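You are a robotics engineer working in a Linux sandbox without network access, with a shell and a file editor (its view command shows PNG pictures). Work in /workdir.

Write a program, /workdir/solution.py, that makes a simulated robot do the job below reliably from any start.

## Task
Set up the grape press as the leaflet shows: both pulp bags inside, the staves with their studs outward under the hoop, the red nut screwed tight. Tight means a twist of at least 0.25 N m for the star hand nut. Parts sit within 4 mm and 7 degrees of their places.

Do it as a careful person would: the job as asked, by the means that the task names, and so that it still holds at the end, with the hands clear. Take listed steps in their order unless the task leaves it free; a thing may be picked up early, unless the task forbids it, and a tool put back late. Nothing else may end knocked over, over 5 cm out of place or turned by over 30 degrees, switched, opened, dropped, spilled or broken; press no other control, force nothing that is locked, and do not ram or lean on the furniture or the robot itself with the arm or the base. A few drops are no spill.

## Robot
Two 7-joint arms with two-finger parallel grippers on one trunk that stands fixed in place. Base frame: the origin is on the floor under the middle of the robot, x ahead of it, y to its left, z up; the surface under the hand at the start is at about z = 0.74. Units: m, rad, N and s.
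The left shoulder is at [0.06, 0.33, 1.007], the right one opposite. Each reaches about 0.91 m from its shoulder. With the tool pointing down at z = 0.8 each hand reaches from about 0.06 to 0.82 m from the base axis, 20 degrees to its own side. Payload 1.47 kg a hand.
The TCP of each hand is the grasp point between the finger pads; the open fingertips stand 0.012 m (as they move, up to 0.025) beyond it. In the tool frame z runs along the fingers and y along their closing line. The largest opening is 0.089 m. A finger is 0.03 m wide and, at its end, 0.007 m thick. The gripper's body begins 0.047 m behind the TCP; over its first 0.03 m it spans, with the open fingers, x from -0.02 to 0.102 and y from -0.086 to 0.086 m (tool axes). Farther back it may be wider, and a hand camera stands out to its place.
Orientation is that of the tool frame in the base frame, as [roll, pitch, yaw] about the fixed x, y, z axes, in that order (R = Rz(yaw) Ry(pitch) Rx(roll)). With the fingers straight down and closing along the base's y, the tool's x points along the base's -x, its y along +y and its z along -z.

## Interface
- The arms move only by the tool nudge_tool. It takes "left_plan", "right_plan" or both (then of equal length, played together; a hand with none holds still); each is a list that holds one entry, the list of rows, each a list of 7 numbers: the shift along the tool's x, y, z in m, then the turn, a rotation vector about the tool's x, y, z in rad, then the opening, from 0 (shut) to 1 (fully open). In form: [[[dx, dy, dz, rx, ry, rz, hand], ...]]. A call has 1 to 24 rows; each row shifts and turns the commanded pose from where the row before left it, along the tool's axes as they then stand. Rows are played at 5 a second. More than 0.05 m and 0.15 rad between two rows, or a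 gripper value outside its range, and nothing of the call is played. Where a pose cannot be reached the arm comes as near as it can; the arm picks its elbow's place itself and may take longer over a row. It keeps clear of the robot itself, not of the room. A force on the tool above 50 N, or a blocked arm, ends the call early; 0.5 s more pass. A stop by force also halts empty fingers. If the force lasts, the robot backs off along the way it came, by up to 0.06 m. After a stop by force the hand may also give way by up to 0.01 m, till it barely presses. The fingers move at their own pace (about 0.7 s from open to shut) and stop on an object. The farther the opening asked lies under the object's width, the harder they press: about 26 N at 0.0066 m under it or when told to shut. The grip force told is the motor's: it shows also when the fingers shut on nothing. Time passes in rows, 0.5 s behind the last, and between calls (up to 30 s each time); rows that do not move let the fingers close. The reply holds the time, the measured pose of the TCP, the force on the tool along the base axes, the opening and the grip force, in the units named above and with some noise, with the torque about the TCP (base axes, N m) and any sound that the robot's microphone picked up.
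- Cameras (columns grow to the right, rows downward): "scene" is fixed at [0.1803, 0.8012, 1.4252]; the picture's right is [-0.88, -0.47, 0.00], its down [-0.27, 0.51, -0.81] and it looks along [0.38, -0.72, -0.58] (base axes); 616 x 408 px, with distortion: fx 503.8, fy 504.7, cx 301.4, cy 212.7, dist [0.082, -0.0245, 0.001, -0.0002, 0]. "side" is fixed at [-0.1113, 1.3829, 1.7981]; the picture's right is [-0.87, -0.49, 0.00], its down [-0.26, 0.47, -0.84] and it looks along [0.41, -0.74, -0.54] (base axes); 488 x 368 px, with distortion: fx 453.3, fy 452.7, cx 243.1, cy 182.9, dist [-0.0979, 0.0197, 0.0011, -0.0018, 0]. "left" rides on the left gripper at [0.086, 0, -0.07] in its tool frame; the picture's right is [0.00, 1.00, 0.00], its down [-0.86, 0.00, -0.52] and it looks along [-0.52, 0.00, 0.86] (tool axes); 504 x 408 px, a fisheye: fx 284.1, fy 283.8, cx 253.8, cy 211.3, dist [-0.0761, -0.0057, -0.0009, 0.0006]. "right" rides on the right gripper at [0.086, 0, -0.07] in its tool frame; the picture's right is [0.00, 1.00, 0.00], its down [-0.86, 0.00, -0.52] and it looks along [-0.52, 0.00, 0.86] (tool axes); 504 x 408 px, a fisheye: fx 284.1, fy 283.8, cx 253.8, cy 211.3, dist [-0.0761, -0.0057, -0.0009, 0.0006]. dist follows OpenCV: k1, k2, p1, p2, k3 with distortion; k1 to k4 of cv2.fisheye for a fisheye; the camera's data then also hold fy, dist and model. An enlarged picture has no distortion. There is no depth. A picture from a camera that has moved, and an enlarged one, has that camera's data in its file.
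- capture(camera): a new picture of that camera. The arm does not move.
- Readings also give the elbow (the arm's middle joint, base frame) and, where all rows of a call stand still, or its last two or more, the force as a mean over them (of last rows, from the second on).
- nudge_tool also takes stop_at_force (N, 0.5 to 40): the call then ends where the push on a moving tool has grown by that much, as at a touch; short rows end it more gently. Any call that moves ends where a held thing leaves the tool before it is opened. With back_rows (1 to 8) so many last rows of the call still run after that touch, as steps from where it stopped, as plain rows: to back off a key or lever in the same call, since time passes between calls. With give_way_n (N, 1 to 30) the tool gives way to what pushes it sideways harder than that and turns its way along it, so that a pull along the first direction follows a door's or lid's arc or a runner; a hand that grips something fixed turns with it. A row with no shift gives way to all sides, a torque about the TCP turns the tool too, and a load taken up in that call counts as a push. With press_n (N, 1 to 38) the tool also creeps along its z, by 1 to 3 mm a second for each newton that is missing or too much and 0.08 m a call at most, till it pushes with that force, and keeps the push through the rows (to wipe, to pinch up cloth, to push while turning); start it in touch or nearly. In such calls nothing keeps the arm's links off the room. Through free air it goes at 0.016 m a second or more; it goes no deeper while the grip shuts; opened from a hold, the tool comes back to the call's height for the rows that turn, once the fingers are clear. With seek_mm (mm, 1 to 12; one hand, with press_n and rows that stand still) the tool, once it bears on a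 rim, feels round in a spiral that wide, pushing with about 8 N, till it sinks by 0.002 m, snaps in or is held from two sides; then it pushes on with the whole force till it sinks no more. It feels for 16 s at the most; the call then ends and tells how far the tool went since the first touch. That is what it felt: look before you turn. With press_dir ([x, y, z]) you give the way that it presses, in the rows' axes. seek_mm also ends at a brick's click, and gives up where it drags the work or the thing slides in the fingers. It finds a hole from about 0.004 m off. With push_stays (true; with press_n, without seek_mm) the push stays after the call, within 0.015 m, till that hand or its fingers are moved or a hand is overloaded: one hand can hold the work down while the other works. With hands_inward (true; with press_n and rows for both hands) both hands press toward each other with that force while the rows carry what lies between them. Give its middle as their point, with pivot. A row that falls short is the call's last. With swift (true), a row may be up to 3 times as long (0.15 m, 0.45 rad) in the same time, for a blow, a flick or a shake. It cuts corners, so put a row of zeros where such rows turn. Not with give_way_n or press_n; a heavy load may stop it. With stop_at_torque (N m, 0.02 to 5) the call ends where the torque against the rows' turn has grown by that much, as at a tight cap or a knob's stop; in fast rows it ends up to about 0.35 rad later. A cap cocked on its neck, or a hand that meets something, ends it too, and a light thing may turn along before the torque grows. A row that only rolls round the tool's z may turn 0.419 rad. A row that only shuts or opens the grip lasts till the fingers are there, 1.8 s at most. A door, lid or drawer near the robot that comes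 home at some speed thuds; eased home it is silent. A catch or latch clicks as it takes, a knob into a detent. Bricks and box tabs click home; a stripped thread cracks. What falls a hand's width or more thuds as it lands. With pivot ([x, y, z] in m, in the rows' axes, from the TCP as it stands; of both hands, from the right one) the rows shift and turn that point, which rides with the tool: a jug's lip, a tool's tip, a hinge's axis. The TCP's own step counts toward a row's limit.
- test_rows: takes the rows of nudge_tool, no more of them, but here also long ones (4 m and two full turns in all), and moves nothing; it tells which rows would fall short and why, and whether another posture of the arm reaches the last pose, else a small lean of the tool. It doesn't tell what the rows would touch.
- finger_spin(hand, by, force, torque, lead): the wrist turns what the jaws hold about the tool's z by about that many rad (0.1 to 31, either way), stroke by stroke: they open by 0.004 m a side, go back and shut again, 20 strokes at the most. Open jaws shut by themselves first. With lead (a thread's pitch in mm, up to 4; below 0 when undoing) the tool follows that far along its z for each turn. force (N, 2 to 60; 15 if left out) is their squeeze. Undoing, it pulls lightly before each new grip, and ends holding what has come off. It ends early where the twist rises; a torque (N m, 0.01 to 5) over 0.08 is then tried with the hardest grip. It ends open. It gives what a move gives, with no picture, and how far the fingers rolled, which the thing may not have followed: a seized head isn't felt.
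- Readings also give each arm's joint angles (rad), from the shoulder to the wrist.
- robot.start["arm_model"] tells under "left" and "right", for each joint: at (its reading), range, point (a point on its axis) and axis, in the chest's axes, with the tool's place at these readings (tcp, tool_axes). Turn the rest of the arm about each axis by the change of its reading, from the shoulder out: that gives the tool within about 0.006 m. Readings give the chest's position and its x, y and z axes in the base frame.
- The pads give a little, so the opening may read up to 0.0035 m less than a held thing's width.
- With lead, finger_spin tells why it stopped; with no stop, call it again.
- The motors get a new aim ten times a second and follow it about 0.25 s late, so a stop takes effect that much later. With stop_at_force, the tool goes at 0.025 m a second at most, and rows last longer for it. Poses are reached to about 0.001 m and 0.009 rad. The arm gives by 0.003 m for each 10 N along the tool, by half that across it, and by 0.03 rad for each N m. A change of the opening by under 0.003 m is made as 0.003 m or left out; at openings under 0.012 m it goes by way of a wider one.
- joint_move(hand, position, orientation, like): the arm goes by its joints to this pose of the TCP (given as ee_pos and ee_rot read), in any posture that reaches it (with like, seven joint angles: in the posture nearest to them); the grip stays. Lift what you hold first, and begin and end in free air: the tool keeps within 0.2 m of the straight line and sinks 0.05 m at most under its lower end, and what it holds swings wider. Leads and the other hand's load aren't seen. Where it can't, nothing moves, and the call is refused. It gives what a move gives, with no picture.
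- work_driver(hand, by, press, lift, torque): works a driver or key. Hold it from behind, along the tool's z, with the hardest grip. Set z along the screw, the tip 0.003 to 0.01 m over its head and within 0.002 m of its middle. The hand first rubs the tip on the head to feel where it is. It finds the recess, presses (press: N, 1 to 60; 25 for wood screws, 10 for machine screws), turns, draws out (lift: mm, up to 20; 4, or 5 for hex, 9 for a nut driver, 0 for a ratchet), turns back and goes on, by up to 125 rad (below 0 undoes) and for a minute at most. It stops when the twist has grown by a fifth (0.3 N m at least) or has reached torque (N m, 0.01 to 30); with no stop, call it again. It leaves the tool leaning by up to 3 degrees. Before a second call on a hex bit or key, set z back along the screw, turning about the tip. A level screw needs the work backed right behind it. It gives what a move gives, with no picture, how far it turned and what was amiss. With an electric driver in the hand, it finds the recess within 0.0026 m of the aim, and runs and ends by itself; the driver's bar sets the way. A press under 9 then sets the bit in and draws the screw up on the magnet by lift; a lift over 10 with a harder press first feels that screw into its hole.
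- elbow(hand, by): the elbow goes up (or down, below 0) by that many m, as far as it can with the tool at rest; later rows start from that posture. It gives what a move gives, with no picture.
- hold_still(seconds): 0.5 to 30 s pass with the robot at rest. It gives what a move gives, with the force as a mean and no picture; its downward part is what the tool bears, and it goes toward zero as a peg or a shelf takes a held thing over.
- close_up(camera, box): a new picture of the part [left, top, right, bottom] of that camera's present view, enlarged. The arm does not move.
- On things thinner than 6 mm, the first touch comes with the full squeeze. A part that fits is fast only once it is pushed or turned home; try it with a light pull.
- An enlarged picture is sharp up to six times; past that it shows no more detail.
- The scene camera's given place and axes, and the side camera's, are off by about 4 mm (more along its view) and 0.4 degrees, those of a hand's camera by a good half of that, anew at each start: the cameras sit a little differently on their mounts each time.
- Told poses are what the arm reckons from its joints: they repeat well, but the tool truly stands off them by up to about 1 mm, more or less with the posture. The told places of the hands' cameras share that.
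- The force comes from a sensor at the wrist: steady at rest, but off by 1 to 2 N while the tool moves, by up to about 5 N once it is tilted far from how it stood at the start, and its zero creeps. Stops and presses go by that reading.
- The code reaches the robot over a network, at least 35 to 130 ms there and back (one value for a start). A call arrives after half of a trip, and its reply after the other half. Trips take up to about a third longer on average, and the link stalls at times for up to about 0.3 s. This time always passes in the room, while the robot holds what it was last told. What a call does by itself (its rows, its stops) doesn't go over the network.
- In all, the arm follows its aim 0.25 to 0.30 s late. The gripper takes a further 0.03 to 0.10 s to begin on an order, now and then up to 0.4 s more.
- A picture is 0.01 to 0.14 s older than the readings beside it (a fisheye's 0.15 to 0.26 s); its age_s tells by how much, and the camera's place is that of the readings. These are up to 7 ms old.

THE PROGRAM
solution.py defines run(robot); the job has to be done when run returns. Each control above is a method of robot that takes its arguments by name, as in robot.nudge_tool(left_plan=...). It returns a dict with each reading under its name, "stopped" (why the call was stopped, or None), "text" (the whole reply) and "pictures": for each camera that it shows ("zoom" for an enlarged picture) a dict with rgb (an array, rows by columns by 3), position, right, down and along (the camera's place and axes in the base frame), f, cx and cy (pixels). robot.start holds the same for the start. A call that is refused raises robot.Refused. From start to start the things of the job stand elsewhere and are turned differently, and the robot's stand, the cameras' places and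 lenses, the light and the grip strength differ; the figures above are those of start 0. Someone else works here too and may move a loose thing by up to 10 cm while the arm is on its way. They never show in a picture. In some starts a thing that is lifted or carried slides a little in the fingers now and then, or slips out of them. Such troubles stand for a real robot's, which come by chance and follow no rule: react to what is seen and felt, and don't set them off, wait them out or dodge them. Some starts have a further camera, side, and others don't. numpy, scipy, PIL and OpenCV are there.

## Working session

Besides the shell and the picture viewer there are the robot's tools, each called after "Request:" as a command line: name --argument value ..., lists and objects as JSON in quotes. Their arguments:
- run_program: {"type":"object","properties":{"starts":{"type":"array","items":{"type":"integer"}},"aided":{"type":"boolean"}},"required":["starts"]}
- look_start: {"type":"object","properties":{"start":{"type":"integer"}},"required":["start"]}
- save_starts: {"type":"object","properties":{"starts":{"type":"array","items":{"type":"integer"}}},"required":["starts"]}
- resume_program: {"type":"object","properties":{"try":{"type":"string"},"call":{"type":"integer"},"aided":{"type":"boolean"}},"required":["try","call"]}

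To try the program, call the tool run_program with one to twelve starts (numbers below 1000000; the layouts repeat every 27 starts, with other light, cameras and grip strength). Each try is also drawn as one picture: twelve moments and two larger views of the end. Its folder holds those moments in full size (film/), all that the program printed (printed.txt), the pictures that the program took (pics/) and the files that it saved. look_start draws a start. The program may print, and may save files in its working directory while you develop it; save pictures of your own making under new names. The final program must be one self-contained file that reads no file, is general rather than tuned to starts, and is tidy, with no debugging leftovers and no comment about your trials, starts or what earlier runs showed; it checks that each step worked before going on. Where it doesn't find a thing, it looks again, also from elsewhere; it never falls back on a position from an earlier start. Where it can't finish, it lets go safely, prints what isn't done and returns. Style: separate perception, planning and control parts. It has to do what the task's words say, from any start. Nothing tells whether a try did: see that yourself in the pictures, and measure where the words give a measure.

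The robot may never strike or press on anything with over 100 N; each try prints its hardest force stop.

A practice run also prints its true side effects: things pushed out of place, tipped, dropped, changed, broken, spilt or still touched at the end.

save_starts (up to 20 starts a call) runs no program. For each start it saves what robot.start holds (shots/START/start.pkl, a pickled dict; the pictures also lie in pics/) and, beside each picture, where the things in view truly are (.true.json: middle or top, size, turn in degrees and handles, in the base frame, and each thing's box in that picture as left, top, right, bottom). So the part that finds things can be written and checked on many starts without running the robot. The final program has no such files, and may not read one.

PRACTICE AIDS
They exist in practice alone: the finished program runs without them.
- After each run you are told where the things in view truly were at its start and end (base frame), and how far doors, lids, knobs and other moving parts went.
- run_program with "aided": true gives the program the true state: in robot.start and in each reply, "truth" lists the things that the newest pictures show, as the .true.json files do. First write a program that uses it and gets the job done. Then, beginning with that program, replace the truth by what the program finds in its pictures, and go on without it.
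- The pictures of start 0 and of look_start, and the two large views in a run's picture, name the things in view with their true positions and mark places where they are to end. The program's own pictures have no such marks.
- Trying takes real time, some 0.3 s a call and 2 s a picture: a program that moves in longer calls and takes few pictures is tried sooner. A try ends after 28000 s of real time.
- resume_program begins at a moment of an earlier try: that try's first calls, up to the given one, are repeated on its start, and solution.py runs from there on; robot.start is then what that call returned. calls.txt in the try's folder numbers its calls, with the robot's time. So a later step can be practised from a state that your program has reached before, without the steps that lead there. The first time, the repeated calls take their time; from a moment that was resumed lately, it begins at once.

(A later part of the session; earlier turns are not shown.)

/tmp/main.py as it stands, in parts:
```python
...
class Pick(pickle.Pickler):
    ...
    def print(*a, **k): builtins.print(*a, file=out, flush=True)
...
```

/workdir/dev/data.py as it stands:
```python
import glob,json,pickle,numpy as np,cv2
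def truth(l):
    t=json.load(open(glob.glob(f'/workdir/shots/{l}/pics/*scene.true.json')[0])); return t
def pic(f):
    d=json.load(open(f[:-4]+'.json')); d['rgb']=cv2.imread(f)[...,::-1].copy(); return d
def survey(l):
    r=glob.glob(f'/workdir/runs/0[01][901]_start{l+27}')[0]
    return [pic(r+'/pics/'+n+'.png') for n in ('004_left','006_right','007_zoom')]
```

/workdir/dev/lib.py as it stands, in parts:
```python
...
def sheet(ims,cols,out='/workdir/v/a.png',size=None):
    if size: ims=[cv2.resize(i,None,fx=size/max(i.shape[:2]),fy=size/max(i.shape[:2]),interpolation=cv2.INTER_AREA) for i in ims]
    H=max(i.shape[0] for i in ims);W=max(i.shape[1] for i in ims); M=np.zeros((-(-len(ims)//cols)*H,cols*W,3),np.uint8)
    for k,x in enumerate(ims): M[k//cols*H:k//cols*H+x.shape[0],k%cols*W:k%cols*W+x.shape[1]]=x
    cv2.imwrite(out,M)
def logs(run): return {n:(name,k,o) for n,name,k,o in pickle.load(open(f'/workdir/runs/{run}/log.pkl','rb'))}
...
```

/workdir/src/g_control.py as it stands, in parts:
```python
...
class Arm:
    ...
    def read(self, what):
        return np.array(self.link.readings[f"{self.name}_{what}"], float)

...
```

```bash
cd /workdir; cat src/c_see.py; cat dev/harness.py dev/lib.py dev/m_i.py dev/m_all.py dev/show.sh
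```

```text
# ======================================================================================
# Perception
# ======================================================================================

TABLE_TINT = np.array([0.20, -0.32])  # log(red / green) and log(blue / green) of the table top


class Camera:
    """A pinhole or fisheye lens at a pose; x is the picture's right, y its down."""

    def __init__(self, picture):
        u, _, vt = np.linalg.svd(np.array([picture[k] for k in ("right", "down", "along")], float).T)
        self.pose = shift(*picture["position"])
        self.pose[:3, :3] = u @ vt
        self.focal = np.array([picture["f"], picture.get("fy", picture["f"])])
        self.centre = np.array([picture["cx"], picture["cy"]])
        self.fisheye = picture["dist"] if picture.get("model") == "fisheye" else None
        self.size = np.array(picture["rgb"].shape[1::-1])

    def at(self, pose):
        other = copy.copy(self)
        other.pose = pose
        return other

    def stretch(self, angle):
        return 1 + sum(k * angle ** (2 * i + 2) for i, k in enumerate(self.fisheye))

    def project(self, points):
        local = (np.asarray(points, float) - self.pose[:3, 3]) @ self.pose[:3, :3]
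        if self.fisheye is None:
            return local[..., :2] / np.maximum(local[..., 2:], 1e-6) * self.focal + self.centre
        angle = np.minimum(np.arctan2(norm(local[..., :2], axis=-1, keepdims=True), local[..., 2:]), 1.6)
        return unit(local[..., :2]) * angle * self.stretch(angle) * self.focal + self.centre

    def rays(self, pixels):
        flat = (np.asarray(pixels, float) - self.centre) / self.focal
        radius = norm(flat, axis=-1, keepdims=True)
        angle = np.arctan(radius)
        if self.fisheye is not None:
            for _ in range(15):
                angle = radius / self.stretch(angle)
        return np.concatenate([unit(flat) * np.sin(angle), np.cos(angle)], -1) @ self.pose[:3, :3].T

    def on_level(self, pixels, z):
        rays = self.rays(pixels)
        return self.pose[:3, 3] + rays * (z - self.pose[2, 3]) / np.minimum(rays[..., 2:], -1e-3)

    def shows(self, pixels, border=4):
        return ((pixels > border) & (pixels < self.size - 1 - border)).all(-1)


class View(Camera):
    """A picture with its camera, corrected for how the camera sits and for its colour cast."""

    def __init__(self, picture, mount_error=np.eye(4), cast=(0.0, 0.0)):
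        super().__init__(picture)
        self.pose = self.pose @ mount_error
        gains = np.exp([-cast[0], 0, -cast[1]]).astype(np.float32)
        self.rgb = cv2.GaussianBlur(picture["rgb"].astype(np.float32), (0, 0), 0.9) * gains
        self.burnt = picture["rgb"][..., 0] > 246
        self.bluish = picture["rgb"][..., 2] > 0.93 * picture["rgb"][..., 1]
        logs = np.log(self.rgb + 2)
        self.warm, self.cool = logs[..., 0] - logs[..., 1], logs[..., 2] - logs[..., 1]

    def mask(self, kind):
        warm, cool, lit = self.warm, self.cool, self.rgb.max(-1) > 14
        if kind == "nut" and self.fisheye is None:
            found = (warm > 0.25) & (warm + cool > 0.24)
        elif kind in ("pan", "nut"):
            found = (warm > 0.50) & (warm + cool > 0.27)
        elif kind == "washer":
            found = cool + 0.45 * warm < -0.46
        elif kind == "bag":
            found = (warm + cool > 0.13) & (warm > 0.05) & (warm < 0.62) & (cool > 0.35 * warm - 0.24)
            found |= self.burnt & self.bluish
        elif kind == "plate":
            found = (warm > 0.27) & (warm < 0.62) & (warm + cool < 0.30) & (cool + 0.45 * warm > -0.46)
        elif kind == "mat":
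            found = (warm < -0.08) & (cool > 0.0)
        else:
            found = (warm > 0.08) & (warm < 0.62) & (warm + cool < 0.13) | self.burnt
        return found & lit

    def sample(self, image, points):
        """The image's values at the points, zero where the picture does not show them."""
        pixels = self.project(points)
        return map_coordinates(image.astype(np.float32), [pixels[..., 1], pixels[..., 0]], order=1)


def colour_cast(view):
    """How far the table top's colour, the commonest warm one in a wide view, is from its usual one."""
    tints = np.stack([view.warm, view.cool], -1)[view.rgb[..., 1] > 50]
    tint = TABLE_TINT
    for reach in (0.22, 0.12, 0.08):
        near = tints[norm(tints - tint, axis=1) < reach]
        tint = np.median(near, 0) if len(near) > 500 else tint
    return tint - TABLE_TINT


def level_grid(frame, xs, ys, z, step):
    x, y = np.meshgrid(np.arange(*xs, step), np.arange(*ys, step), indexing="ij")
    return place(frame, np.stack([x, y, np.full_like(x, z)], -1))


def ring_mean(image, inner, outer):
    """The mean over a ring round each pixel."""
    span = np.arange(-int(outer), int(outer) + 1)
    radius = np.hypot(*np.meshgrid(span, span))
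    kernel = ((radius >= inner) & (radius <= outer)).astype(np.float32)
    return cv2.filter2D(image, -1, kernel / kernel.sum(), borderType=cv2.BORDER_CONSTANT)


def unhidden(camera, points, solids, margin=0.001, skip=0.004):
    """Which points the camera sees past the solids."""
    toward = unit(camera.pose[:3, 3] - points)
    steps = np.arange(skip, 0.13, 0.003)
    samples = points[:, None] + toward[:, None] * steps[:, None]
    free = np.ones(len(points), bool)
    for solid in solids:
        free[free] = solid.distance(samples[free]).min(1) > margin
    return free


# ---------------------------------------------------------------------------- outlines

OUTLINE_DIRECTIONS = circle(1.0, 0.0, 120)[:, :2]


def covered(view, solids):
    """The pixels in which the solids stand."""
    cover = np.zeros(view.size[::-1], np.uint8)
    for solid in solids:
        pixels = np.clip(view.project(solid.surface(max(solid.half.max() / 4, 0.004))), -5000, 5000)
        cv2.fillConvexPoly(cover, cv2.convexHull(pixels.round().astype(np.int32)), 1)
    return cover > 0


def blobs(view, kind, ignored=(), least_area=12):
    """The pixel outlines of all patches of a kind's colour, the largest first, but for those on some solids."""
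    size = 3 if view.fisheye is not None and kind in ("washer", "nut") else 5
    mask = cv2.medianBlur((view.mask(kind) & ~covered(view, ignored)).astype(np.uint8), size)
    mask = cv2.morphologyEx(mask, cv2.MORPH_CLOSE, np.ones((size, size), np.uint8))
    found = cv2.findContours(mask, cv2.RETR_EXTERNAL, cv2.CHAIN_APPROX_NONE)[0]
    found = sorted((c for c in found if cv2.contourArea(c) >= least_area), key=cv2.contourArea, reverse=True)
    return [c[:, 0].astype(np.float32) for c in found]


def free_rays(view, outline, hiding=(), count=120):
    """Lines of sight to points of an outline, but for those at the picture's border or behind some solids."""
    hidden = cv2.dilate(covered(view, hiding).astype(np.uint8), np.ones((9, 9), np.uint8))
    outline = outline[view.shows(outline, 2) & (hidden[tuple(outline[:, ::-1].astype(int).T)] == 0)]
    return view.rays(outline[::len(outline) // count + 1])


def fit_outline(sightings, pieces, pose, spread, rounds=30):
    """Fits a body, made of convex pieces, to lines of sight that graze it, given with their views.

    `spread` tells how far the pose may be off, along and about the body's own axes.
    Gives the pose and the mean misfit in m.
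    """
    middle = (np.vstack(pieces).min(0) + np.vstack(pieces).max(0)) / 2
    spread, planes = np.maximum(spread, 1e-7), []
    for view, rays in sightings:
        eye = turned(view.pose, swing(view.pose[:3, 2], unit(place(pose, middle) - view.pose[:3, 3])))
        local = rays @ eye[:3, :3]
        planes.append((inverse(eye), local[:, :2] / local[:, 2:] @ OUTLINE_DIRECTIONS.T,
                       norm(place(pose, middle) - eye[:3, 3])))

    def posed(values):
        return pose @ shift(*middle) @ offset(values * spread) @ shift(*-middle)

    def misfit(values):
        body, gaps = posed(values), []
        for to_eye, seen, distance in planes:
            corners = [place(to_eye @ body, piece) for piece in pieces]
            extents = [(c[:, :2] / np.maximum(c[:, 2:], 0.01) @ OUTLINE_DIRECTIONS.T).max(0) for c in corners]
            gaps.append(distance * np.min([(seen - extent).max(1) for extent in extents], 0))
        return np.concatenate(gaps)

    values = np.zeros(6)
    for scale in (0.004, 0.0006):
        values = least_squares(lambda x: np.append(misfit(x) / scale, 0.0005 * x / scale), values, loss="cauchy",
                               max_nfev=rounds // 2, ftol=1e-3, diff_step=None).x
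    return posed(values), np.minimum(np.abs(misfit(values)), 0.004).mean()


# ------------------------------------------------------------------------------- edges
# An edge is a row of six numbers: a point and the edge's direction there. Seen from
# the camera, the side on which the chosen colour measure is higher lies to its right.

def line_edges(start, end, count, inset=0.12):
    start, end = np.array(start, float), np.array(end, float)
    points = start + (end - start) * np.linspace(inset, 1 - inset, count)[:, None]
    return np.hstack([points, np.tile(unit(end - start), (count, 1))])


def circle_edges(radius, z, count, higher_inside):
    points = circle(radius, z, count)
    return np.hstack([points, unit(np.cross(UP, points)) * (-1 if higher_inside else 1)])


def box_edges(view, pose, solid, spacings, rounding=0.001):
    """The outline that a box of a body shows in a view, the box on its higher side."""
    eye = place(inverse(pose @ solid.pose), view.pose[:3, 3])
    core, edges = solid.half - rounding, []
    for along, (a, b) in enumerate(((1, 2), (0, 2), (0, 1))):
        for sign_a, sign_b in itertools.product((1, -1), repeat=2):
            if (sign_a * eye[a] > core[a]) == (sign_b * eye[b] > core[b]):
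                continue
            middle, direction = np.zeros(3), np.eye(3)[along]
            middle[[a, b]] = sign_a * core[a], sign_b * core[b]
            outward = unit(np.cross(direction, eye - middle))
            if outward @ middle < 0:
                outward, direction = -outward, -direction
            middle = middle + rounding * outward
            edges.append(line_edges(middle + direction * core[along], middle - direction * core[along],
                                    int(2 * core[along] / spacings[along]), 0.06))
    return place_edges(solid.pose, np.vstack(edges))


def hull_edges(view, pose, pieces, spacing=0.0015):
    """The outline that a body made of convex pieces shows in a view, the body on its higher side."""
    hulls, edges = [], []
    for piece in pieces:
        pixels = view.project(place(pose, piece)).astype(np.float32)
        order = cv2.convexHull(pixels, returnPoints=False)[:, 0]
        hulls.append(pixels[order])
        edges += [line_edges(a, b, int(norm(b - a) / spacing + 0.5), 0.2) for a, b in zip(piece[order], piece[np.roll(order, -1)])]
    edges = np.vstack(edges)
    return edges[[all(cv2.pointPolygonTest(hull, tuple(pixel), True) < 1.0 for hull in hulls)
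                  for pixel in view.project(place(pose, edges[:, :3]))]]


def place_edges(pose, edges):
    return np.hstack([place(pose, edges[:, :3]), edges[:, 3:] @ pose[:3, :3].T])


def trace_edges(camera, image, edges, reach):
    """Looks across each edge for the steepest step: a rise in a grey image, any change in a coloured one."""
    pixels = camera.project(edges[:, :3])
    along = unit(camera.project(edges[:, :3] + 1e-4 * edges[:, 3:]) - pixels)
    across = np.stack([-along[:, 1], along[:, 0]], 1)
    steps = np.arange(-reach - 1, reach + 1.01, 0.5)
    spots = (pixels[:, None, None] + across[:, None, None] * steps[:, None, None]
             + along[:, None, None] * np.array([-2.0, 0.0, 2.0])[:, None])
    layers = np.moveaxis(np.atleast_3d(image), 2, 0)
    profile = np.array([map_coordinates(layer, [spots[..., 1], spots[..., 0]], order=1, mode="nearest").mean(-1)
                        for layer in layers])
    slope = profile[..., 2:] - profile[..., :-2]
    slope = slope[0] if image.ndim == 2 else norm(slope, axis=0)
    best = np.clip(slope.argmax(1), 1, slope.shape[1] - 2)
    before, peak, after = (slope[np.arange(len(edges)), best + k] for k in (-1, 0, 1))
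    found = steps[1:-1][best] + 0.25 * np.clip((before - after) / np.minimum(before - 2 * peak + after, -1e-6), -2, 2)
    good = (peak > 1.5) & (peak >= before) & (peak >= after) & camera.shows(pixels)
    return pixels + across * found[:, None], across, good


def fit_edges(predict, images, spread, reaches, start=None):
    """Finds the numbers for which predicted edges lie on those in the images.

    predict(numbers) gives a camera and its edges for each image; `spread` tells how far
    from zero each number is expected. Gives the numbers and the share of edges that fit.
    """
    spread = np.array(spread, float)
    numbers = np.zeros(len(spread)) if start is None else np.array(start, float)
    for reach in reaches:
        traced = [trace_edges(camera, image, edges, reach) for (camera, edges), image in zip(predict(numbers), images)]

        def gaps(values):
            return np.concatenate([((camera.project(edges[:, :3]) - found) * across).sum(1)[good]
                                   for (camera, edges), (found, across, good) in zip(predict(values), traced)])

        gap = gaps(numbers)
        slopes = np.stack([(gaps(numbers + 1e-6 * e) - gap) / 1e-6 for e in np.eye(len(numbers))], 1)
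        prior, step = 2.0 / spread ** 2, np.zeros(len(numbers))
        for _ in range(8):
            weights = 1 / (1 + ((gap + slopes @ step) / max(0.6, reach / 3)) ** 2)
            step = -np.linalg.solve(slopes.T @ (slopes * weights[:, None]) + np.diag(prior),
                                    slopes.T @ (weights * gap) + prior * numbers)
        numbers = numbers + step
    shown = sum(camera.shows(camera.project(edges[:, :3])).sum() for camera, edges in predict(numbers))
    return numbers, (np.abs(gap + slopes @ step) < 1.2).sum() / max(shown, 10)


def fit_pose(views, images, edges, pose, spread, reaches, frame=None):
    """Fits a body's pose to its edges (a set for each view, in the body's frame).
    `spread` is along and about the axes of a frame, by default the body's own."""
    frame = pose if frame is None else frame
    within = inverse(frame) @ pose
    numbers, share = fit_edges(lambda x: [(v, place_edges(frame @ offset(x) @ within, e)) for v, e in zip(views, edges)],
                               images, np.maximum(spread, 1e-7), reaches)
    return frame @ offset(numbers) @ within, share


def reaches_for(view, point, doubt):
    """Search widths in pixels that narrow down from a doubt given in m."""
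    widest = max(doubt * view.focal[0] / norm(point - view.pose[:3, 3]), 3.0)
    return np.maximum(widest * np.array([1.0, 0.7, 0.45, 0.25, 0.0, 0.0]), 2.5)


# ------------------------------------------------------------------------------ the pan

def pan_edges():
    """The sockets' mouths, the outside of their ring and the rim; the tops are the brighter red."""
    inner, outer, half = SOCKET_RADIUS - SOCKET_HALF_DEPTH, SOCKET_RADIUS + SOCKET_HALF_DEPTH, SOCKET_HALF_WIDTH
    mouth = [[inner, -half, PAN_HEIGHT], [outer, -half, PAN_HEIGHT], [outer, half, PAN_HEIGHT], [inner, half, PAN_HEIGHT]]
    socket = np.vstack([line_edges(mouth[k - 1], mouth[k], 8 if k % 2 == 0 else 4, 0.2) for k in range(4)]
                       + [line_edges([RING_OUTSIDE, half, PAN_HEIGHT], [RING_OUTSIDE, -half, PAN_HEIGHT], 6)])
    return np.vstack([place_edges(spin(z=k * 30 * DEG), socket) for k in range(12)]
                     + [circle_edges(PAN_RADIUS, PAN_HEIGHT, 120, True), circle_edges(PAN_RIM_INSIDE, PAN_HEIGHT, 120, False)])


PAN_EDGES = pan_edges()


def find_press(views):
    """The press frame, roughly: the red disc that the blue mat surrounds, turned as the mat is."""
    step, best = 0.004, (0.0, None)
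    grid = level_grid(np.eye(4), (0.25, 1.05), (-0.75, 0.75), MAT_Z, step)
    mat = np.zeros(grid.shape[:2], np.float32)
    for view in views:
        blue = view.sample(view.mask("mat"), grid)
        red = view.sample(view.mask("pan"), grid + 0.7 * PAN_HEIGHT * UP)
        score = ring_mean(red, 0, PAN_RADIUS / step) * np.minimum(2 * ring_mean(blue, 0.10 / step, 0.125 / step), 1)
        peak = np.unravel_index(score.argmax(), score.shape)
        best = max(best, (score[peak], grid[peak]), key=lambda found: found[0])
        mat = np.maximum(mat, blue)
    if best[0] < 0.5:
        return None
    mat = cv2.morphologyEx((mat > 0.5).astype(np.uint8), cv2.MORPH_OPEN, np.ones((3, 3), np.uint8))
    points = grid[mat > 0][:, :2]
    points = points[(np.abs(points - best[1][:2]) < (0.23, 0.44)).all(1)]
    return shift(*best[1]) @ spin(z=wrap(cv2.minAreaRect(points.astype(np.float32))[2] * DEG, np.pi / 2))


def calibrate(views, press):
    """From close views of the bare pan: the press frame, and how the camera sits off its told place."""
    sightings = [(view, free_rays(view, outline)) for view in views for outline in blobs(view, "pan")[:1]]
    if not sightings:
        return press, np.eye(4), 0.0
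    press, _ = fit_outline(sightings, PIECES["pan"], press, [0.02, 0.02, 0, 0, 0, 0])

    def predict(x):
        edges = place_edges(press @ shift(*x[:3]) @ spin(z=x[3]), PAN_EDGES)
        return [(view.at(view.pose @ offset(x[4:])), edges) for view in views]

    spread = [0.005, 0.005, 0.00005, 0.02] + [0.002] * 3 + [0.004] * 3
    images = [view.rgb[..., 0] for view in views]
    numbers, share = fit_edges(predict, images, spread, (12, 10, 8, 6, 4, 3, 2.5, 2.5))
    return press @ shift(*numbers[:2]) @ spin(z=numbers[3]), offset(numbers[4:]), share



import pickle, time, traceback
np.set_printoptions(suppress=True, linewidth=200)
class Rec:
    def __init__(s, robot):
        s.r = robot; s.start = robot.start; s.Refused = robot.Refused; s.count = 0; s.logs = []; s.real = {}
    def __getattr__(s, name):
        if name.startswith('__'): raise AttributeError(name)
        def f(**k):
            t = time.time(); out = getattr(s.r, name)(**k); s.count += 1
            s.real[name] = s.real.get(name, 0) + time.time() - t
            s.logs.append((s.count, name, k, {a: b for a, b in out.items() if a != 'pictures'})); return out
        return f
def checkpoint(job, tag):
    r, rd = job.link.robot, job.link.readings
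    job.link.robot = None; job.link.readings = {a: b for a, b in rd.items() if a != 'pictures'}
    def plain(o):
        return o
    with open(f'state_{r.count}.pkl', 'wb') as f: Pick(f).dump((r.count, job))
    job.link.robot, job.link.readings = r, rd
    print(f'== checkpoint {tag} call {r.count} t {rd["time_s"]}')
class Pick(pickle.Pickler):
    def reducer_override(s, o):
        if isinstance(o, type) and globals().get(o.__name__) is o and o.__name__ in OURS: return (str.upper, ('@' + o.__name__,))
        if type(o).__name__ in OURS: return (dict, (), None, None, iter([('__cls__', type(o).__name__), ('vars', vars(o))]))
        return NotImplemented
OURS = ('Job', 'Link', 'Arm', 'Part', 'Solid', 'Camera', 'View')
def revive(o, memo):
    if id(o) in memo: return memo[id(o)]
    if isinstance(o, dict) and '__cls__' in o:
        n = object.__new__(globals()[o['__cls__']]); memo[id(o)] = n
        for k, v in o['vars'].items(): setattr(n, k, revive(v, memo))
        return n
    if isinstance(o, dict): return {k: revive(v, memo) for k, v in o.items()}
    if isinstance(o, list): return [revive(v, memo) for v in o]
    if isinstance(o, tuple): return tuple(revive(v, memo) for v in o)
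    return o
def restore(path, rec):
    count, raw = pickle.load(open(path, 'rb')); job = revive(raw, {})
    if rec is not None: job.link.robot = rec; job.link.readings = rec.start; rec.count = count
    return job
def run(robot):
    global print
    import builtins
    out = open('dbg.txt', 'w')
    def print(*a, **k): builtins.print(*a, file=out, flush=True)
    rec = Rec(robot); t = time.time()
    try: main(rec)
    except Exception: print(traceback.format_exc())
    builtins.print(''.join(l[:160] for l in open('dbg.txt').readlines()[-2:]))
    print('real', round(time.time() - t), {k: round(v) for k, v in rec.real.items()})
    pickle.dump(rec.logs, open('log.pkl', 'wb'))
def truths(job):
    t = job.link.readings.get('truth') or []
    return t if isinstance(t, list) else t['things']
def report(job, part):
    T = [t for t in truths(job) if part.kind in t['name']]
    if T:
        c = part.middle() + (0.004 * part.pose[:3, 0] if part.kind == 'stave' else 0)
        t = min(T, key=lambda t: norm(c - t['centre'])); print('   TRUTH err', ((c - t['centre']) * 1000).round(1), 'tilt', t.get('tilt'), 'yaw', t.get('yaw'))
def finish(job, robot, survey=False, kinds=("bag", "stave", "hoop", "plate", "washer", "nut")):
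    try:
        if survey: job.survey(); checkpoint(job, 'survey')
        for kind in kinds: job.set_all(kind); checkpoint(job, kind)
    except (Trouble, robot.Refused) as e:
        print(traceback.format_exc()); checkpoint(job, 'trouble')
        for a in job.arms.values(): a.glance()
        robot.capture(camera='scene'); print('TROUBLE', repr(e)); return
    job.withdraw(); print('ALL DONE', kinds)
import sys,glob,os; sys.path.insert(0,'/workdir/dev')
from data import *
for f in sorted(glob.glob('/workdir/src/[a-y]_*.py'))+['/workdir/dev/harness.py']: exec(compile(open(f).read(),f,'exec'))
def dots(view,pts,col=(0,255,0),im=None,sc=1):
    if im is None: im=cv2.resize(np.ascontiguousarray(view.rgb[...,::-1].clip(0,255).astype(np.uint8)),None,fx=sc,fy=sc,interpolation=cv2.INTER_CUBIC)
    for u in view.project(np.asarray(pts)[:,:3]):
        if abs(u).max()<3000: cv2.circle(im,(int(((u[0]+.5)*sc-.5)*16),int(((u[1]+.5)*sc-.5)*16)),14,col,-1,cv2.LINE_AA,4)
    return im
def sheet(ims,cols,out='/workdir/v/a.png',size=None):
    if size: ims=[cv2.resize(i,None,fx=size/max(i.shape[:2]),fy=size/max(i.shape[:2]),interpolation=cv2.INTER_AREA) for i in ims]
    H=max(i.shape[0] for i in ims);W=max(i.shape[1] for i in ims); M=np.zeros((-(-len(ims)//cols)*H,cols*W,3),np.uint8)
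    for k,x in enumerate(ims): M[k//cols*H:k//cols*H+x.shape[0],k%cols*W:k%cols*W+x.shape[1]]=x
    cv2.imwrite(out,M)
def logs(run): return {n:(name,k,o) for n,name,k,o in pickle.load(open(f'/workdir/runs/{run}/log.pkl','rb'))}
def state(run,n): return restore(f'/workdir/runs/{run}/state_{n}.pkl',None)
def zooms(run,what='close_up'):
    ns=[n for n,v in logs(run).items() if v[0]==what]
    fs=sorted(glob.glob(f'/workdir/runs/{run}/pics/*_zoom.png')) if what=='close_up' else sorted(f for f in glob.glob(f'/workdir/runs/{run}/pics/*.png') if f.endswith(('left.png','right.png')) and '/000_' not in f)
    return dict(zip(ns,fs[-len(ns):]))
def viewof(run,n,J,L=None):
    L=L or logs(run); a=J.arms[L[n][1]['camera']]; return View(pic(zooms(run,L[n][0])[n]),a.mount_error,a.cast)
MOST_TAKES = 6
def drop(job, kind, f):
    part, = job.loose(kind)
    arm, seat = job.fetch(part, seats(kind, job.press, []))
    hanging = np.vstack([gripper_points(arm.gap), place(inverse(arm.grasp), CORNERS[kind])])
    up, across, down = route(arm.name, arm.aim, moved(seat, 0.05 * UP) @ arm.grasp, hanging)
    arm.play(up + across[:int(f * len(across))])
    job.log("DROP", kind, f, arm.held_pose()[:3, 3].round(3))
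    arm.release(0.02); job.link.call("hold_still", seconds=1.5); job.link.call("capture", camera="scene")
def main(robot):
    job = Job(robot); job.survey()
    rng = np.random.default_rng(int(job.press[1, 3] * 1e4) % 1000)
    for kind in ("nut", "washer", "plate", "hoop"):
        for k in range(4):
            try:
                if k < 3: drop(job, kind, rng.uniform(0, 0.6))
                checkpoint(job, 'dropped ' + kind)
                if k == 2: job.locate(job.loose(kind)[0]); break
            except Setback as e: job.log("SETBACK", e)
            except Trouble as e:
                job.log("TROUBLE", e); checkpoint(job, 'trouble'); job.wide_views(); break
def main(robot):
    job = Job(robot)
    finish(job, robot, True)
#!/bin/bash
for d in /workdir/runs/$1_start${2:-*}; do echo "--- $(basename $d)"; grep -v "spotted\|calibrated\|File\|^    [a-z]\|\^\^\|settle\|elbow 0\|boxes\|   stud\|Traceback\|^$" $d/dbg.txt | cut -c1-200; done
```

```bash
cd /workdir; ls runs/032_start104 runs/032_start104/pics | head -120 | tr '\n' ' '; echo; dev/show.sh 032 104 | sed -n 1,140p | cut -c1-170 | grep -v twins
```

```text
runs/032_start104: calls.txt dbg.txt film film.png log.pkl pics printed.txt solution.py state_130.pkl state_136.pkl state_158.pkl state_175.pkl state_197.pkl state_211.pkl state_234.pkl state_73.pkl state_91.pkl  runs/032_start104/pics: 000_left.json 000_left.png 000_right.json 000_right.png 000_scene.json 000_scene.png 000_side.json 000_side.png 008_left.json 008_left.png 009_right.json 009_right.png 010_left.json 010_left.png 011_right.json 011_right.png 015_zoom.json 015_zoom.png 017_zoom.json 017_zoom.png 020_zoom.json 020_zoom.png 024_zoom.json 024_zoom.png 026_zoom.json 026_zoom.png 029_zoom.json 029_zoom.png 035_right.json 035_right.png 036_zoom.json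 036_zoom.png 039_zoom.json 039_zoom.png 043_zoom.json 043_zoom.png 059_left.json 059_left.png 061_zoom.json 061_zoom.png 063_zoom.json 063_zoom.png 068_zoom.json 068_zoom.png 077_left.json 077_left.png 078_zoom.json 078_zoom.png 080_zoom.json 080_zoom.png 085_zoom.json 085_zoom.png 094_scene.json 094_scene.png 097_left.json 097_left.png 098_zoom.json 098_zoom.png 101_zoom.json 101_zoom.png 103_left.json 103_left.png 104_zoom.json 104_zoom.png 106_zoom.json 106_zoom.png 113_left.json 113_left.png 114_right.json 114_right.png 120_left.json 120_left.png 121_right.json 121_right.png 125_right.json 125_right.png 126_zoom.json 126_zoom.png 128_zoom.json 128_zoom.png 130_zoom.json 130_zoom.png 144_left.json 144_left.png 145_zoom.json 145_zoom.png 147_zoom.json 147_zoom.png 151_zoom.json 151_zoom.png 159_scene.json 159_scene.png 162_left.json 162_left.png 163_zoom.json 163_zoom.png 165_zoom.json 165_zoom.png 172_left.json 172_left.png 
--- 032_start104
   recognise nut [ 0.707  -0.4199  0.7467] yaw 40.7 tilt 30.7 mis 0.21
[56s #31] take nut right cost 1.1 w 0.041 0.062 roll 0 lean [21, 10] to [0.479 0.046 0.74 ] 0
   again nut [-0.2 -0.2 -0. ] [ 0.  -0.   0.1] mis 0.58
   grip nut 0.0452 22.9 [0.1 0.  0.6]
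[83s #40] put down [-0.0005 -0.0005 -0.0007] [-0.3  0.   0.4]
[95s #46]   elsewhere nut 0.006
   recognise nut [0.4818 0.0467 0.7382] yaw 3.6 tilt 0.0 mis 0.65
[103s #50] take nut right cost 0.0 w 0.041 0.062 roll 0 lean [0, 0] to [ 0.653 -0.012  0.91 ] 0
   again nut [-1.  -0.8  0. ] [-0.   0.  -0.6] mis 0.52
   grip nut 0.0 18.8 [-0.2  0.1  0. ]
   missed [-0.1 -0.  -0.3] [-0.2  0.   0.1]
[124s #59]   elsewhere nut 0.091
   recognise nut [0.4539 0.1351 0.738 ] yaw 3.8 tilt 0.0 mis 0.74
[132s #63] take nut right cost 0.0 w 0.041 0.062 roll 0 lean [0, 0] to [ 0.653 -0.012  0.91 ] 0
   again nut [-0.1 -1.2  0. ] [-0.   0.  -0.7] mis 0.57
   grip nut 0.0408 22.9 [-0.3  0.   0.3]
[147s #70] DROP nut 0.3037896810000638 [0.488 0.111 0.937]
== checkpoint dropped nut call 73 t 149.8
[170s #91] TROUBLE the nut is not to be found
== checkpoint trouble call 91 t 170.3
   recognise washer [ 0.8106 -0.4137  0.7511] yaw 4.5 tilt 42.3 mis 0.06
[185s #104] take washer right cost 3.3 w 0.034 0.054 roll 6 lean [26, 30] to [0.486 0.046 0.74 ] 0
   again washer [ 0.2 -0.4 -0. ] [ 0. -0. -1.] mis 0.34
   grip washer 0.0344 22.9 [-0.4 -0.5  0.8]
[206s #112] put down [0.0001 0.0002 0.0014] [-0.4 -0.4  1.2]
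[216s #117]   elsewhere washer 0.006
   recognise washer [0.487  0.0473 0.7389] yaw 19.7 tilt 0.0 mis 0.5
[225s #121] take washer right cost 0.9 w 0.034 0.054 roll 0 lean [16, 16] to [ 0.653 -0.012  0.88 ] 0
   again washer [-0.5 -1.   0. ] [-0.  0. -0.] mis 0.67
   grip washer 0.0332 22.7 [-0.5  0.   0.4]
[238s #127] DROP washer 0.5578977114033402 [0.552 0.023 0.932]
== checkpoint dropped washer call 130 t 241.6
   recognise washer [0.5435 0.0217 0.7515] yaw 0.7 tilt 0.0 mis 0.04
[252s #136] TROUBLE the washer lies where no hand can take it
== checkpoint trouble call 136 t 251.7
   recognise plate [ 0.7668 -0.1728  0.7518] yaw -90.0 tilt 0.0 mis 0.14
[299s #149] take plate right cost 0.2 w 0.042 0.063 roll 0 lean [8, 8] to [ 0.653 -0.012  0.833] 0
   again plate [-0.   0.2  0. ] [-0. -0. -0.] mis 0.24
   grip plate 0.0404 23.3 [-0.4  0.1  0.7]
[312s #155] DROP plate 0.5736126237658864 [ 0.721 -0.108  0.932]
== checkpoint dropped plate call 158 t 315.7
[318s #160]   elsewhere plate 0.018
   recognise plate [ 0.72   -0.1067  0.7644] yaw 180.0 tilt 4.0 mis 1.28
[324s #165]   elsewhere plate 0.001
   recognise plate [ 0.7212 -0.1078  0.7756] yaw -90.0 tilt 7.3 mis 1.35
[334s #175] TROUBLE the plate is not to be found
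== checkpoint trouble call 175 t 334.1
   recognise hoop [ 0.6167 -0.2529  0.7602] yaw -0.4 tilt 0.0 mis 0.44
   TRUTH err [0.7 0.1 0.2] tilt 0 yaw -90.0
[348s #188] take hoop right cost 0.0 w 0.018 0.036 roll 0 lean [0, 0] to [ 0.653 -0.012  0.845] 0
   again hoop [ 0.8  0.4 -0. ] [-0.   0.   0.1] mis 0.5
   grip hoop 0.018 22.9 [ 0.1 -0.4  0.2]
[360s #194] DROP hoop 0.33277025321154863 [ 0.622 -0.214  0.931]
== checkpoint dropped hoop call 197 t 363.8
[366s #199]   elsewhere hoop 0.009
   recognise hoop [ 0.6253 -0.2211  0.7564] yaw -2.2 tilt 4.1 mis 0.64
   TRUTH err [ 0.5  0.3 -0.7] tilt 4 yaw -92.0
[369s #202] take hoop right cost 0.0 w 0.018 0.036 roll 0 lean [4, 0] to [ 0.653 -0.012  0.845] 0
   again hoop [1.8 0.2 0. ] [0.  0.  0.5] mis 0.53
   grip hoop 0.018 22.8 [ 0.5 -0.2  0.1]
[380s #208] DROP hoop 0.5695282786255217 [ 0.635 -0.139  0.935]
== checkpoint dropped hoop call 211 t 383.5
   recognise hoop [ 0.6375 -0.149   0.7676] yaw -2.6 tilt 7.5 mis 1.2
[391s #218]   elsewhere hoop 0.015
   recognise hoop [ 0.6413 -0.1527  0.7649] yaw -6.3 tilt 3.0 mis 1.45
[407s #231]   elsewhere hoop 0.004
   recognise hoop [ 0.6373 -0.1499  0.7677] yaw -2.5 tilt 7.0 mis 1.29
[410s #234] TROUBLE the hoop is not to be found
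== checkpoint trouble call 234 t 410.4
real 1216 {'nudge_tool': 847, 'joint_move': 70, 'hold_still': 45, 'capture': 51, 'close_up': 55, 'elbow': 8}
```

```bash
cd /workdir; cat > dev/t27.py <<'E'
exec(open('/workdir/dev/lib.py').read())
# usage: t27.py RUN n1 n2 ...  (call numbers; scene or zoom or capture)
run=sys.argv[1]; L=logs(run)
ns=[n for n,v in L.items() if v[0] in('capture','close_up')]
fs=sorted(f for f in glob.glob(f'/workdir/runs/{run}/pics/*.png') if '/000_' not in f)
M=dict(zip(ns,fs[-len(ns):]))
if len(sys.argv)==2: print({n:os.path.basename(f)[4:-4] for n,f in M.items()}); sys.exit()
ims=[]
for n in sys.argv[2:]:
    i=cv2.imread(M[int(n)]); cv2.putText(i,n,(5,20),0,0.7,(0,255,0),2); ims.append(i)
sheet(ims,3,size=520)
E
python3 dev/t27.py 032_start104; python3 dev/t27.py 032_start70
```

```text
{6: 'left', 7: 'right', 8: 'left', 9: 'right', 12: 'zoom', 14: 'zoom', 16: 'zoom', 19: 'zoom', 21: 'zoom', 23: 'zoom', 28: 'right', 29: 'zoom', 31: 'zoom', 34: 'zoom', 46: 'left', 47: 'zoom', 49: 'zoom', 52: 'zoom', 59: 'left', 60: 'zoom', 62: 'zoom', 66: 'zoom', 73: 'scene', 76: 'left', 77: 'zoom', 79: 'zoom', 81: 'left', 82: 'zoom', 84: 'zoom', 90: 'left', 91: 'right', 97: 'left', 98: 'right', 101: 'right', 102: 'zoom', 104: 'zoom', 106: 'zoom', 117: 'left', 118: 'zoom', 120: 'zoom', 123: 'zoom', 130: 'scene', 133: 'left', 134: 'zoom', 136: 'zoom', 142: 'left', 143: 'right', 146: 'right', 147: 'zoom', 149: 'zoom', 151: 'zoom', 158: 'scene', 160: 'right', 161: 'zoom', 163: 'zoom', 165: 'right', 166: 'zoom', 168: 'zoom', 174: 'left', 175: 'right', 181: 'left', 182: 'right', 185: 'right', 186: 'zoom', 188: 'zoom', 190: 'zoom', 197: 'scene', 199: 'right', 200: 'zoom', 202: 'zoom', 204: 'zoom', 211: 'scene', 213: 'right', 214: 'zoom', 216: 'zoom', 218: 'right', 219: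 'zoom', 221: 'zoom', 227: 'left', 228: 'right', 231: 'right', 232: 'zoom', 234: 'zoom', 240: 'left', 241: 'right'}
{6: 'left', 7: 'right', 8: 'left', 9: 'right', 12: 'zoom', 14: 'zoom', 16: 'zoom', 19: 'zoom', 21: 'zoom', 23: 'zoom', 28: 'right', 29: 'zoom', 31: 'zoom', 33: 'zoom', 45: 'left', 46: 'zoom', 48: 'zoom', 50: 'zoom', 57: 'scene', 59: 'left', 60: 'zoom', 62: 'zoom', 64: 'zoom', 66: 'left', 67: 'zoom', 69: 'zoom', 71: 'zoom', 73: 'left', 74: 'zoom', 76: 'zoom', 79: 'zoom', 82: 'left', 83: 'zoom', 85: 'zoom', 87: 'zoom', 89: 'left', 90: 'zoom', 92: 'zoom', 95: 'zoom', 98: 'left', 99: 'zoom', 101: 'zoom', 104: 'zoom', 110: 'left', 111: 'right', 114: 'right', 115: 'zoom', 117: 'zoom', 119: 'zoom', 126: 'scene', 128: 'right', 129: 'zoom', 131: 'zoom', 133: 'zoom', 140: 'scene', 142: 'right', 143: 'zoom', 145: 'zoom', 147: 'right', 148: 'zoom', 150: 'zoom', 156: 'left', 157: 'right', 160: 'right', 161: 'zoom', 163: 'zoom', 165: 'zoom', 167: 'right', 168: 'zoom', 170: 'zoom', 172: 'zoom', 182: 'right', 183: 'zoom', 185: 'zoom', 189: 'zoom', 196: 'scene', 198: 'left', 199: 'zoom', 201: 'zoom', 204: 'right', 205: 'zoom', 207: 'zoom', 210: 'zoom', 217: 'scene', 220: 'left', 221: 'zoom', 223: 'zoom', 225: 'left', 226: 'zoom', 228: 'zoom', 234: 'left', 235: 'right', 241: 'left', 242: 'right', 245: 'right', 246: 'zoom', 248: 'zoom', 251: 'zoom', 258: 'scene', 262: 'right', 263: 'zoom', 265: 'zoom', 268: 'zoom', 275: 'scene', 278: 'right', 279: 'zoom', 281: 'zoom', 284: 'zoom', 291: 'scene', 294: 'right', 295: 'zoom', 297: 'zoom'}
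```

```bash
cd /workdir; python3 dev/t27.py 032_start104 73 76 90 134 161 163 214 216 211
```

```text
(no output)
```

View /workdir/v/a.png

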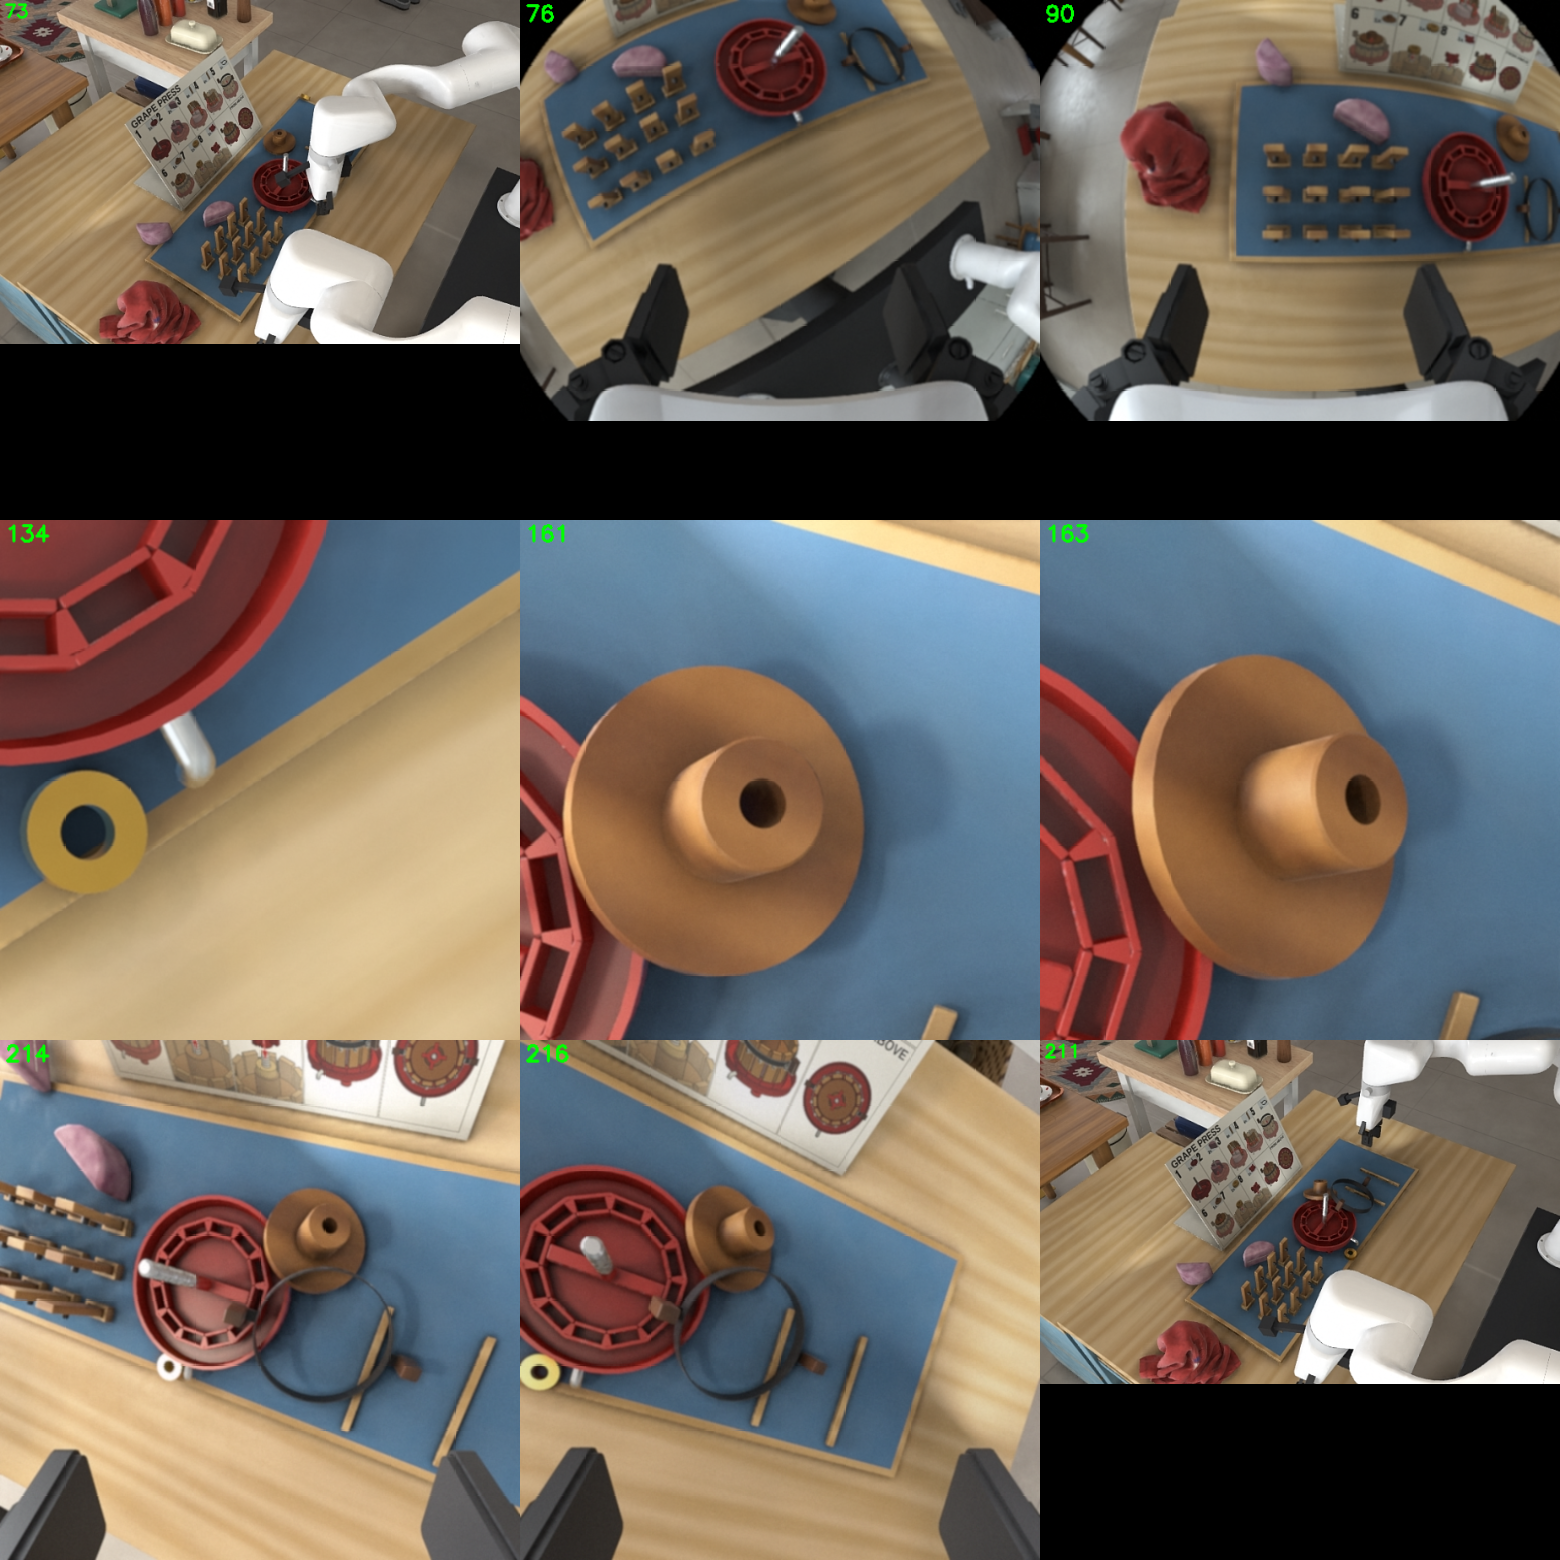

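```bash
cd /workdir; dev/show.sh 032 70 | cut -c1-150 | grep -v twins | sed -n 8,62p; python3 dev/t27.py 032_start70 60 62 64 71 221 223; python3 - <<'E'
import cv2
i=cv2.imread('/workdir/v/a.png'); cv2.imwrite('/workdir/v/a.png',cv2.resize(i,None,fx=.7,fy=.7,interpolation=cv2.INTER_AREA))
E
```

```text
   recognise nut [0.4843 0.009  0.7402] yaw 1.5 tilt 0.0 mis 0.79
[90s #48] take nut left cost 0.0 w 0.041 0.062 roll 0 lean [0, 0] to [0.655 0.13  0.91 ] 0
   again nut [-0.2 -0.1 -0. ] [ 0.   0.  -0.2] mis 0.61
   grip nut 0.0407 27.6 [ 0.2  0.2 -0.1]
[102s #54] DROP nut 0.24044439688845953 [0.513 0.03  0.935]
== checkpoint dropped nut call 57 t 104.5
[107s #59]   elsewhere nut 0.005
   recognise nut [0.5132 0.0265 0.7437] yaw 7.2 tilt 6.7 mis 0.47
[110s #62] take nut left cost 0.1 w 0.041 0.062 roll 0 lean [7, 0] to [0.483 0.009 0.74 ] 0
   again nut [-0.1 -1.2 -0. ] [-0.   0.   0.2] mis 1.16
   recognise nut [0.5141 0.0274 0.7429] yaw 6.9 tilt 11.7 mis 0.59
[122s #69] take nut left cost 0.2 w 0.041 0.062 roll 0 lean [12, 0] to [0.483 0.009 0.74 ] 0
   again nut [ 0.6 -1.5 -0. ] [-0.   0.   0.6] mis 1.3
   recognise nut [0.5146 0.0274 0.7438] yaw 6.9 tilt 11.8 mis 0.62
[140s #77] take nut right cost 0.2 w 0.041 0.062 roll 0 lean [2, 10] to [0.483 0.009 0.74 ] 0
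   again nut [-0.3  1.3 -0. ] [-0.  -0.  -0.1] mis 1.2
   recognise nut [0.5139 0.0267 0.7433] yaw 7.2 tilt 9.8 mis 0.62
[158s #85] take nut left cost 0.1 w 0.041 0.062 roll 0 lean [10, 0] to [0.483 0.009 0.74 ] 0
   again nut [ 1.  -1.3 -0. ] [-0.  0.  1.] mis 1.3
   recognise nut [0.5141 0.0274 0.7437] yaw 6.8 tilt 12.2 mis 0.63
[176s #93] take nut right cost 0.3 w 0.041 0.062 roll 0 lean [3, 10] to [0.483 0.009 0.74 ] 0
   again nut [-0.9  0.5 -0. ] [-0.  -0.   0.6] mis 1.37
   recognise nut [0.5144 0.0276 0.7437] yaw 6.9 tilt 12.9 mis 0.63
[198s #102] take nut right cost 0.3 w 0.041 0.062 roll 0 lean [3, 10] to [0.483 0.009 0.74 ] 0
   again nut [-1.1  0.3  0. ] [-0.  -0.   0.7] mis 1.37
[203s #104] TROUBLE the nut does not stay in the fingers
== checkpoint trouble call 104 t 203.2
   recognise washer [ 0.6999 -0.3324  0.7399] yaw -2.2 tilt 0.0 mis 0.19
[220s #117] take washer right cost 0.9 w 0.034 0.054 roll 0 lean [16, 16] to [0.655 0.13  0.88 ] 0
   again washer [0.4 0.  0. ] [ 0.  0. -0.] mis 0.17
   grip washer 0.034 28.1 [ 0.4 -0.2 -0.6]
[231s #123] DROP washer 0.20857641949812342 [ 0.692 -0.255  0.932]
== checkpoint dropped washer call 126 t 234.4
[237s #128]   elsewhere washer 0.012
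   recognise washer [ 0.6917 -0.2677  0.7523] yaw -0.9 tilt 0.0 mis 0.01
[239s #131] take washer right cost 0.9 w 0.034 0.054 roll 0 lean [16, 16] to [0.655 0.13  0.88 ] 0
   again washer [ 0.6  0.6 -0. ] [-0.  0.  0.] mis 0.34
   grip washer 0.0332 28.2 [ 0.7 -0.8 -0.6]
[251s #137] DROP washer 0.5561239032110871 [ 0.674 -0.068  0.933]
== checkpoint dropped washer call 140 t 254.0
[275s #160]   elsewhere washer 0.006
   recognise washer [ 0.6843 -0.1013  0.7783] yaw -161.5 tilt 88.6 mis 1.09
[279s #163] take washer right cost 6.4 w 0.034 0.054 roll 0 lean [49, 40] to [ 0.49  -0.051  0.74 ] 0
   again washer [-1.8 -1.4 -0. ] [ 0.  -0.  -1.4] mis 1.66
   recognise washer [ 0.6811 -0.0908  0.7696] yaw 109.3 tilt 89.5 mis 1.06
[291s #170] take washer right cost 9.9 w 0.034 0.044 roll 0 lean [40, 40] to [ 0.49  -0.051  0.743] 10
   again washer [ 0.3 -2.3 -0. ] [ 0.  -0.   0.2] mis 0.14
   grip washer 0.0328 28.1 [-1.  -3.4  2.2]
[313s #178] put down [-0.0007  0.0011  0.0004] [ 1.  -1.2 -0.8]
[320s #182]   elsewhere washer 0.004
   recognise washer [ 0.4923 -0.0508  0.7406] yaw -2.0 tilt 0.0 mis 0.06
[329s #187] take washer left cost 0.0 w 0.034 0.054 roll 0 lean [0, 0] to [0.655 0.13  0.88 ] 0
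   again washer [ 0.4 -0.8 -0. ] [-0. -0.  0.] mis 0.0
   grip washer 0.0328 28.1 [ 0.5  0.3 -0.8]
[342s #193] DROP washer 0.5306312719372396 [0.573 0.039 0.932]
```

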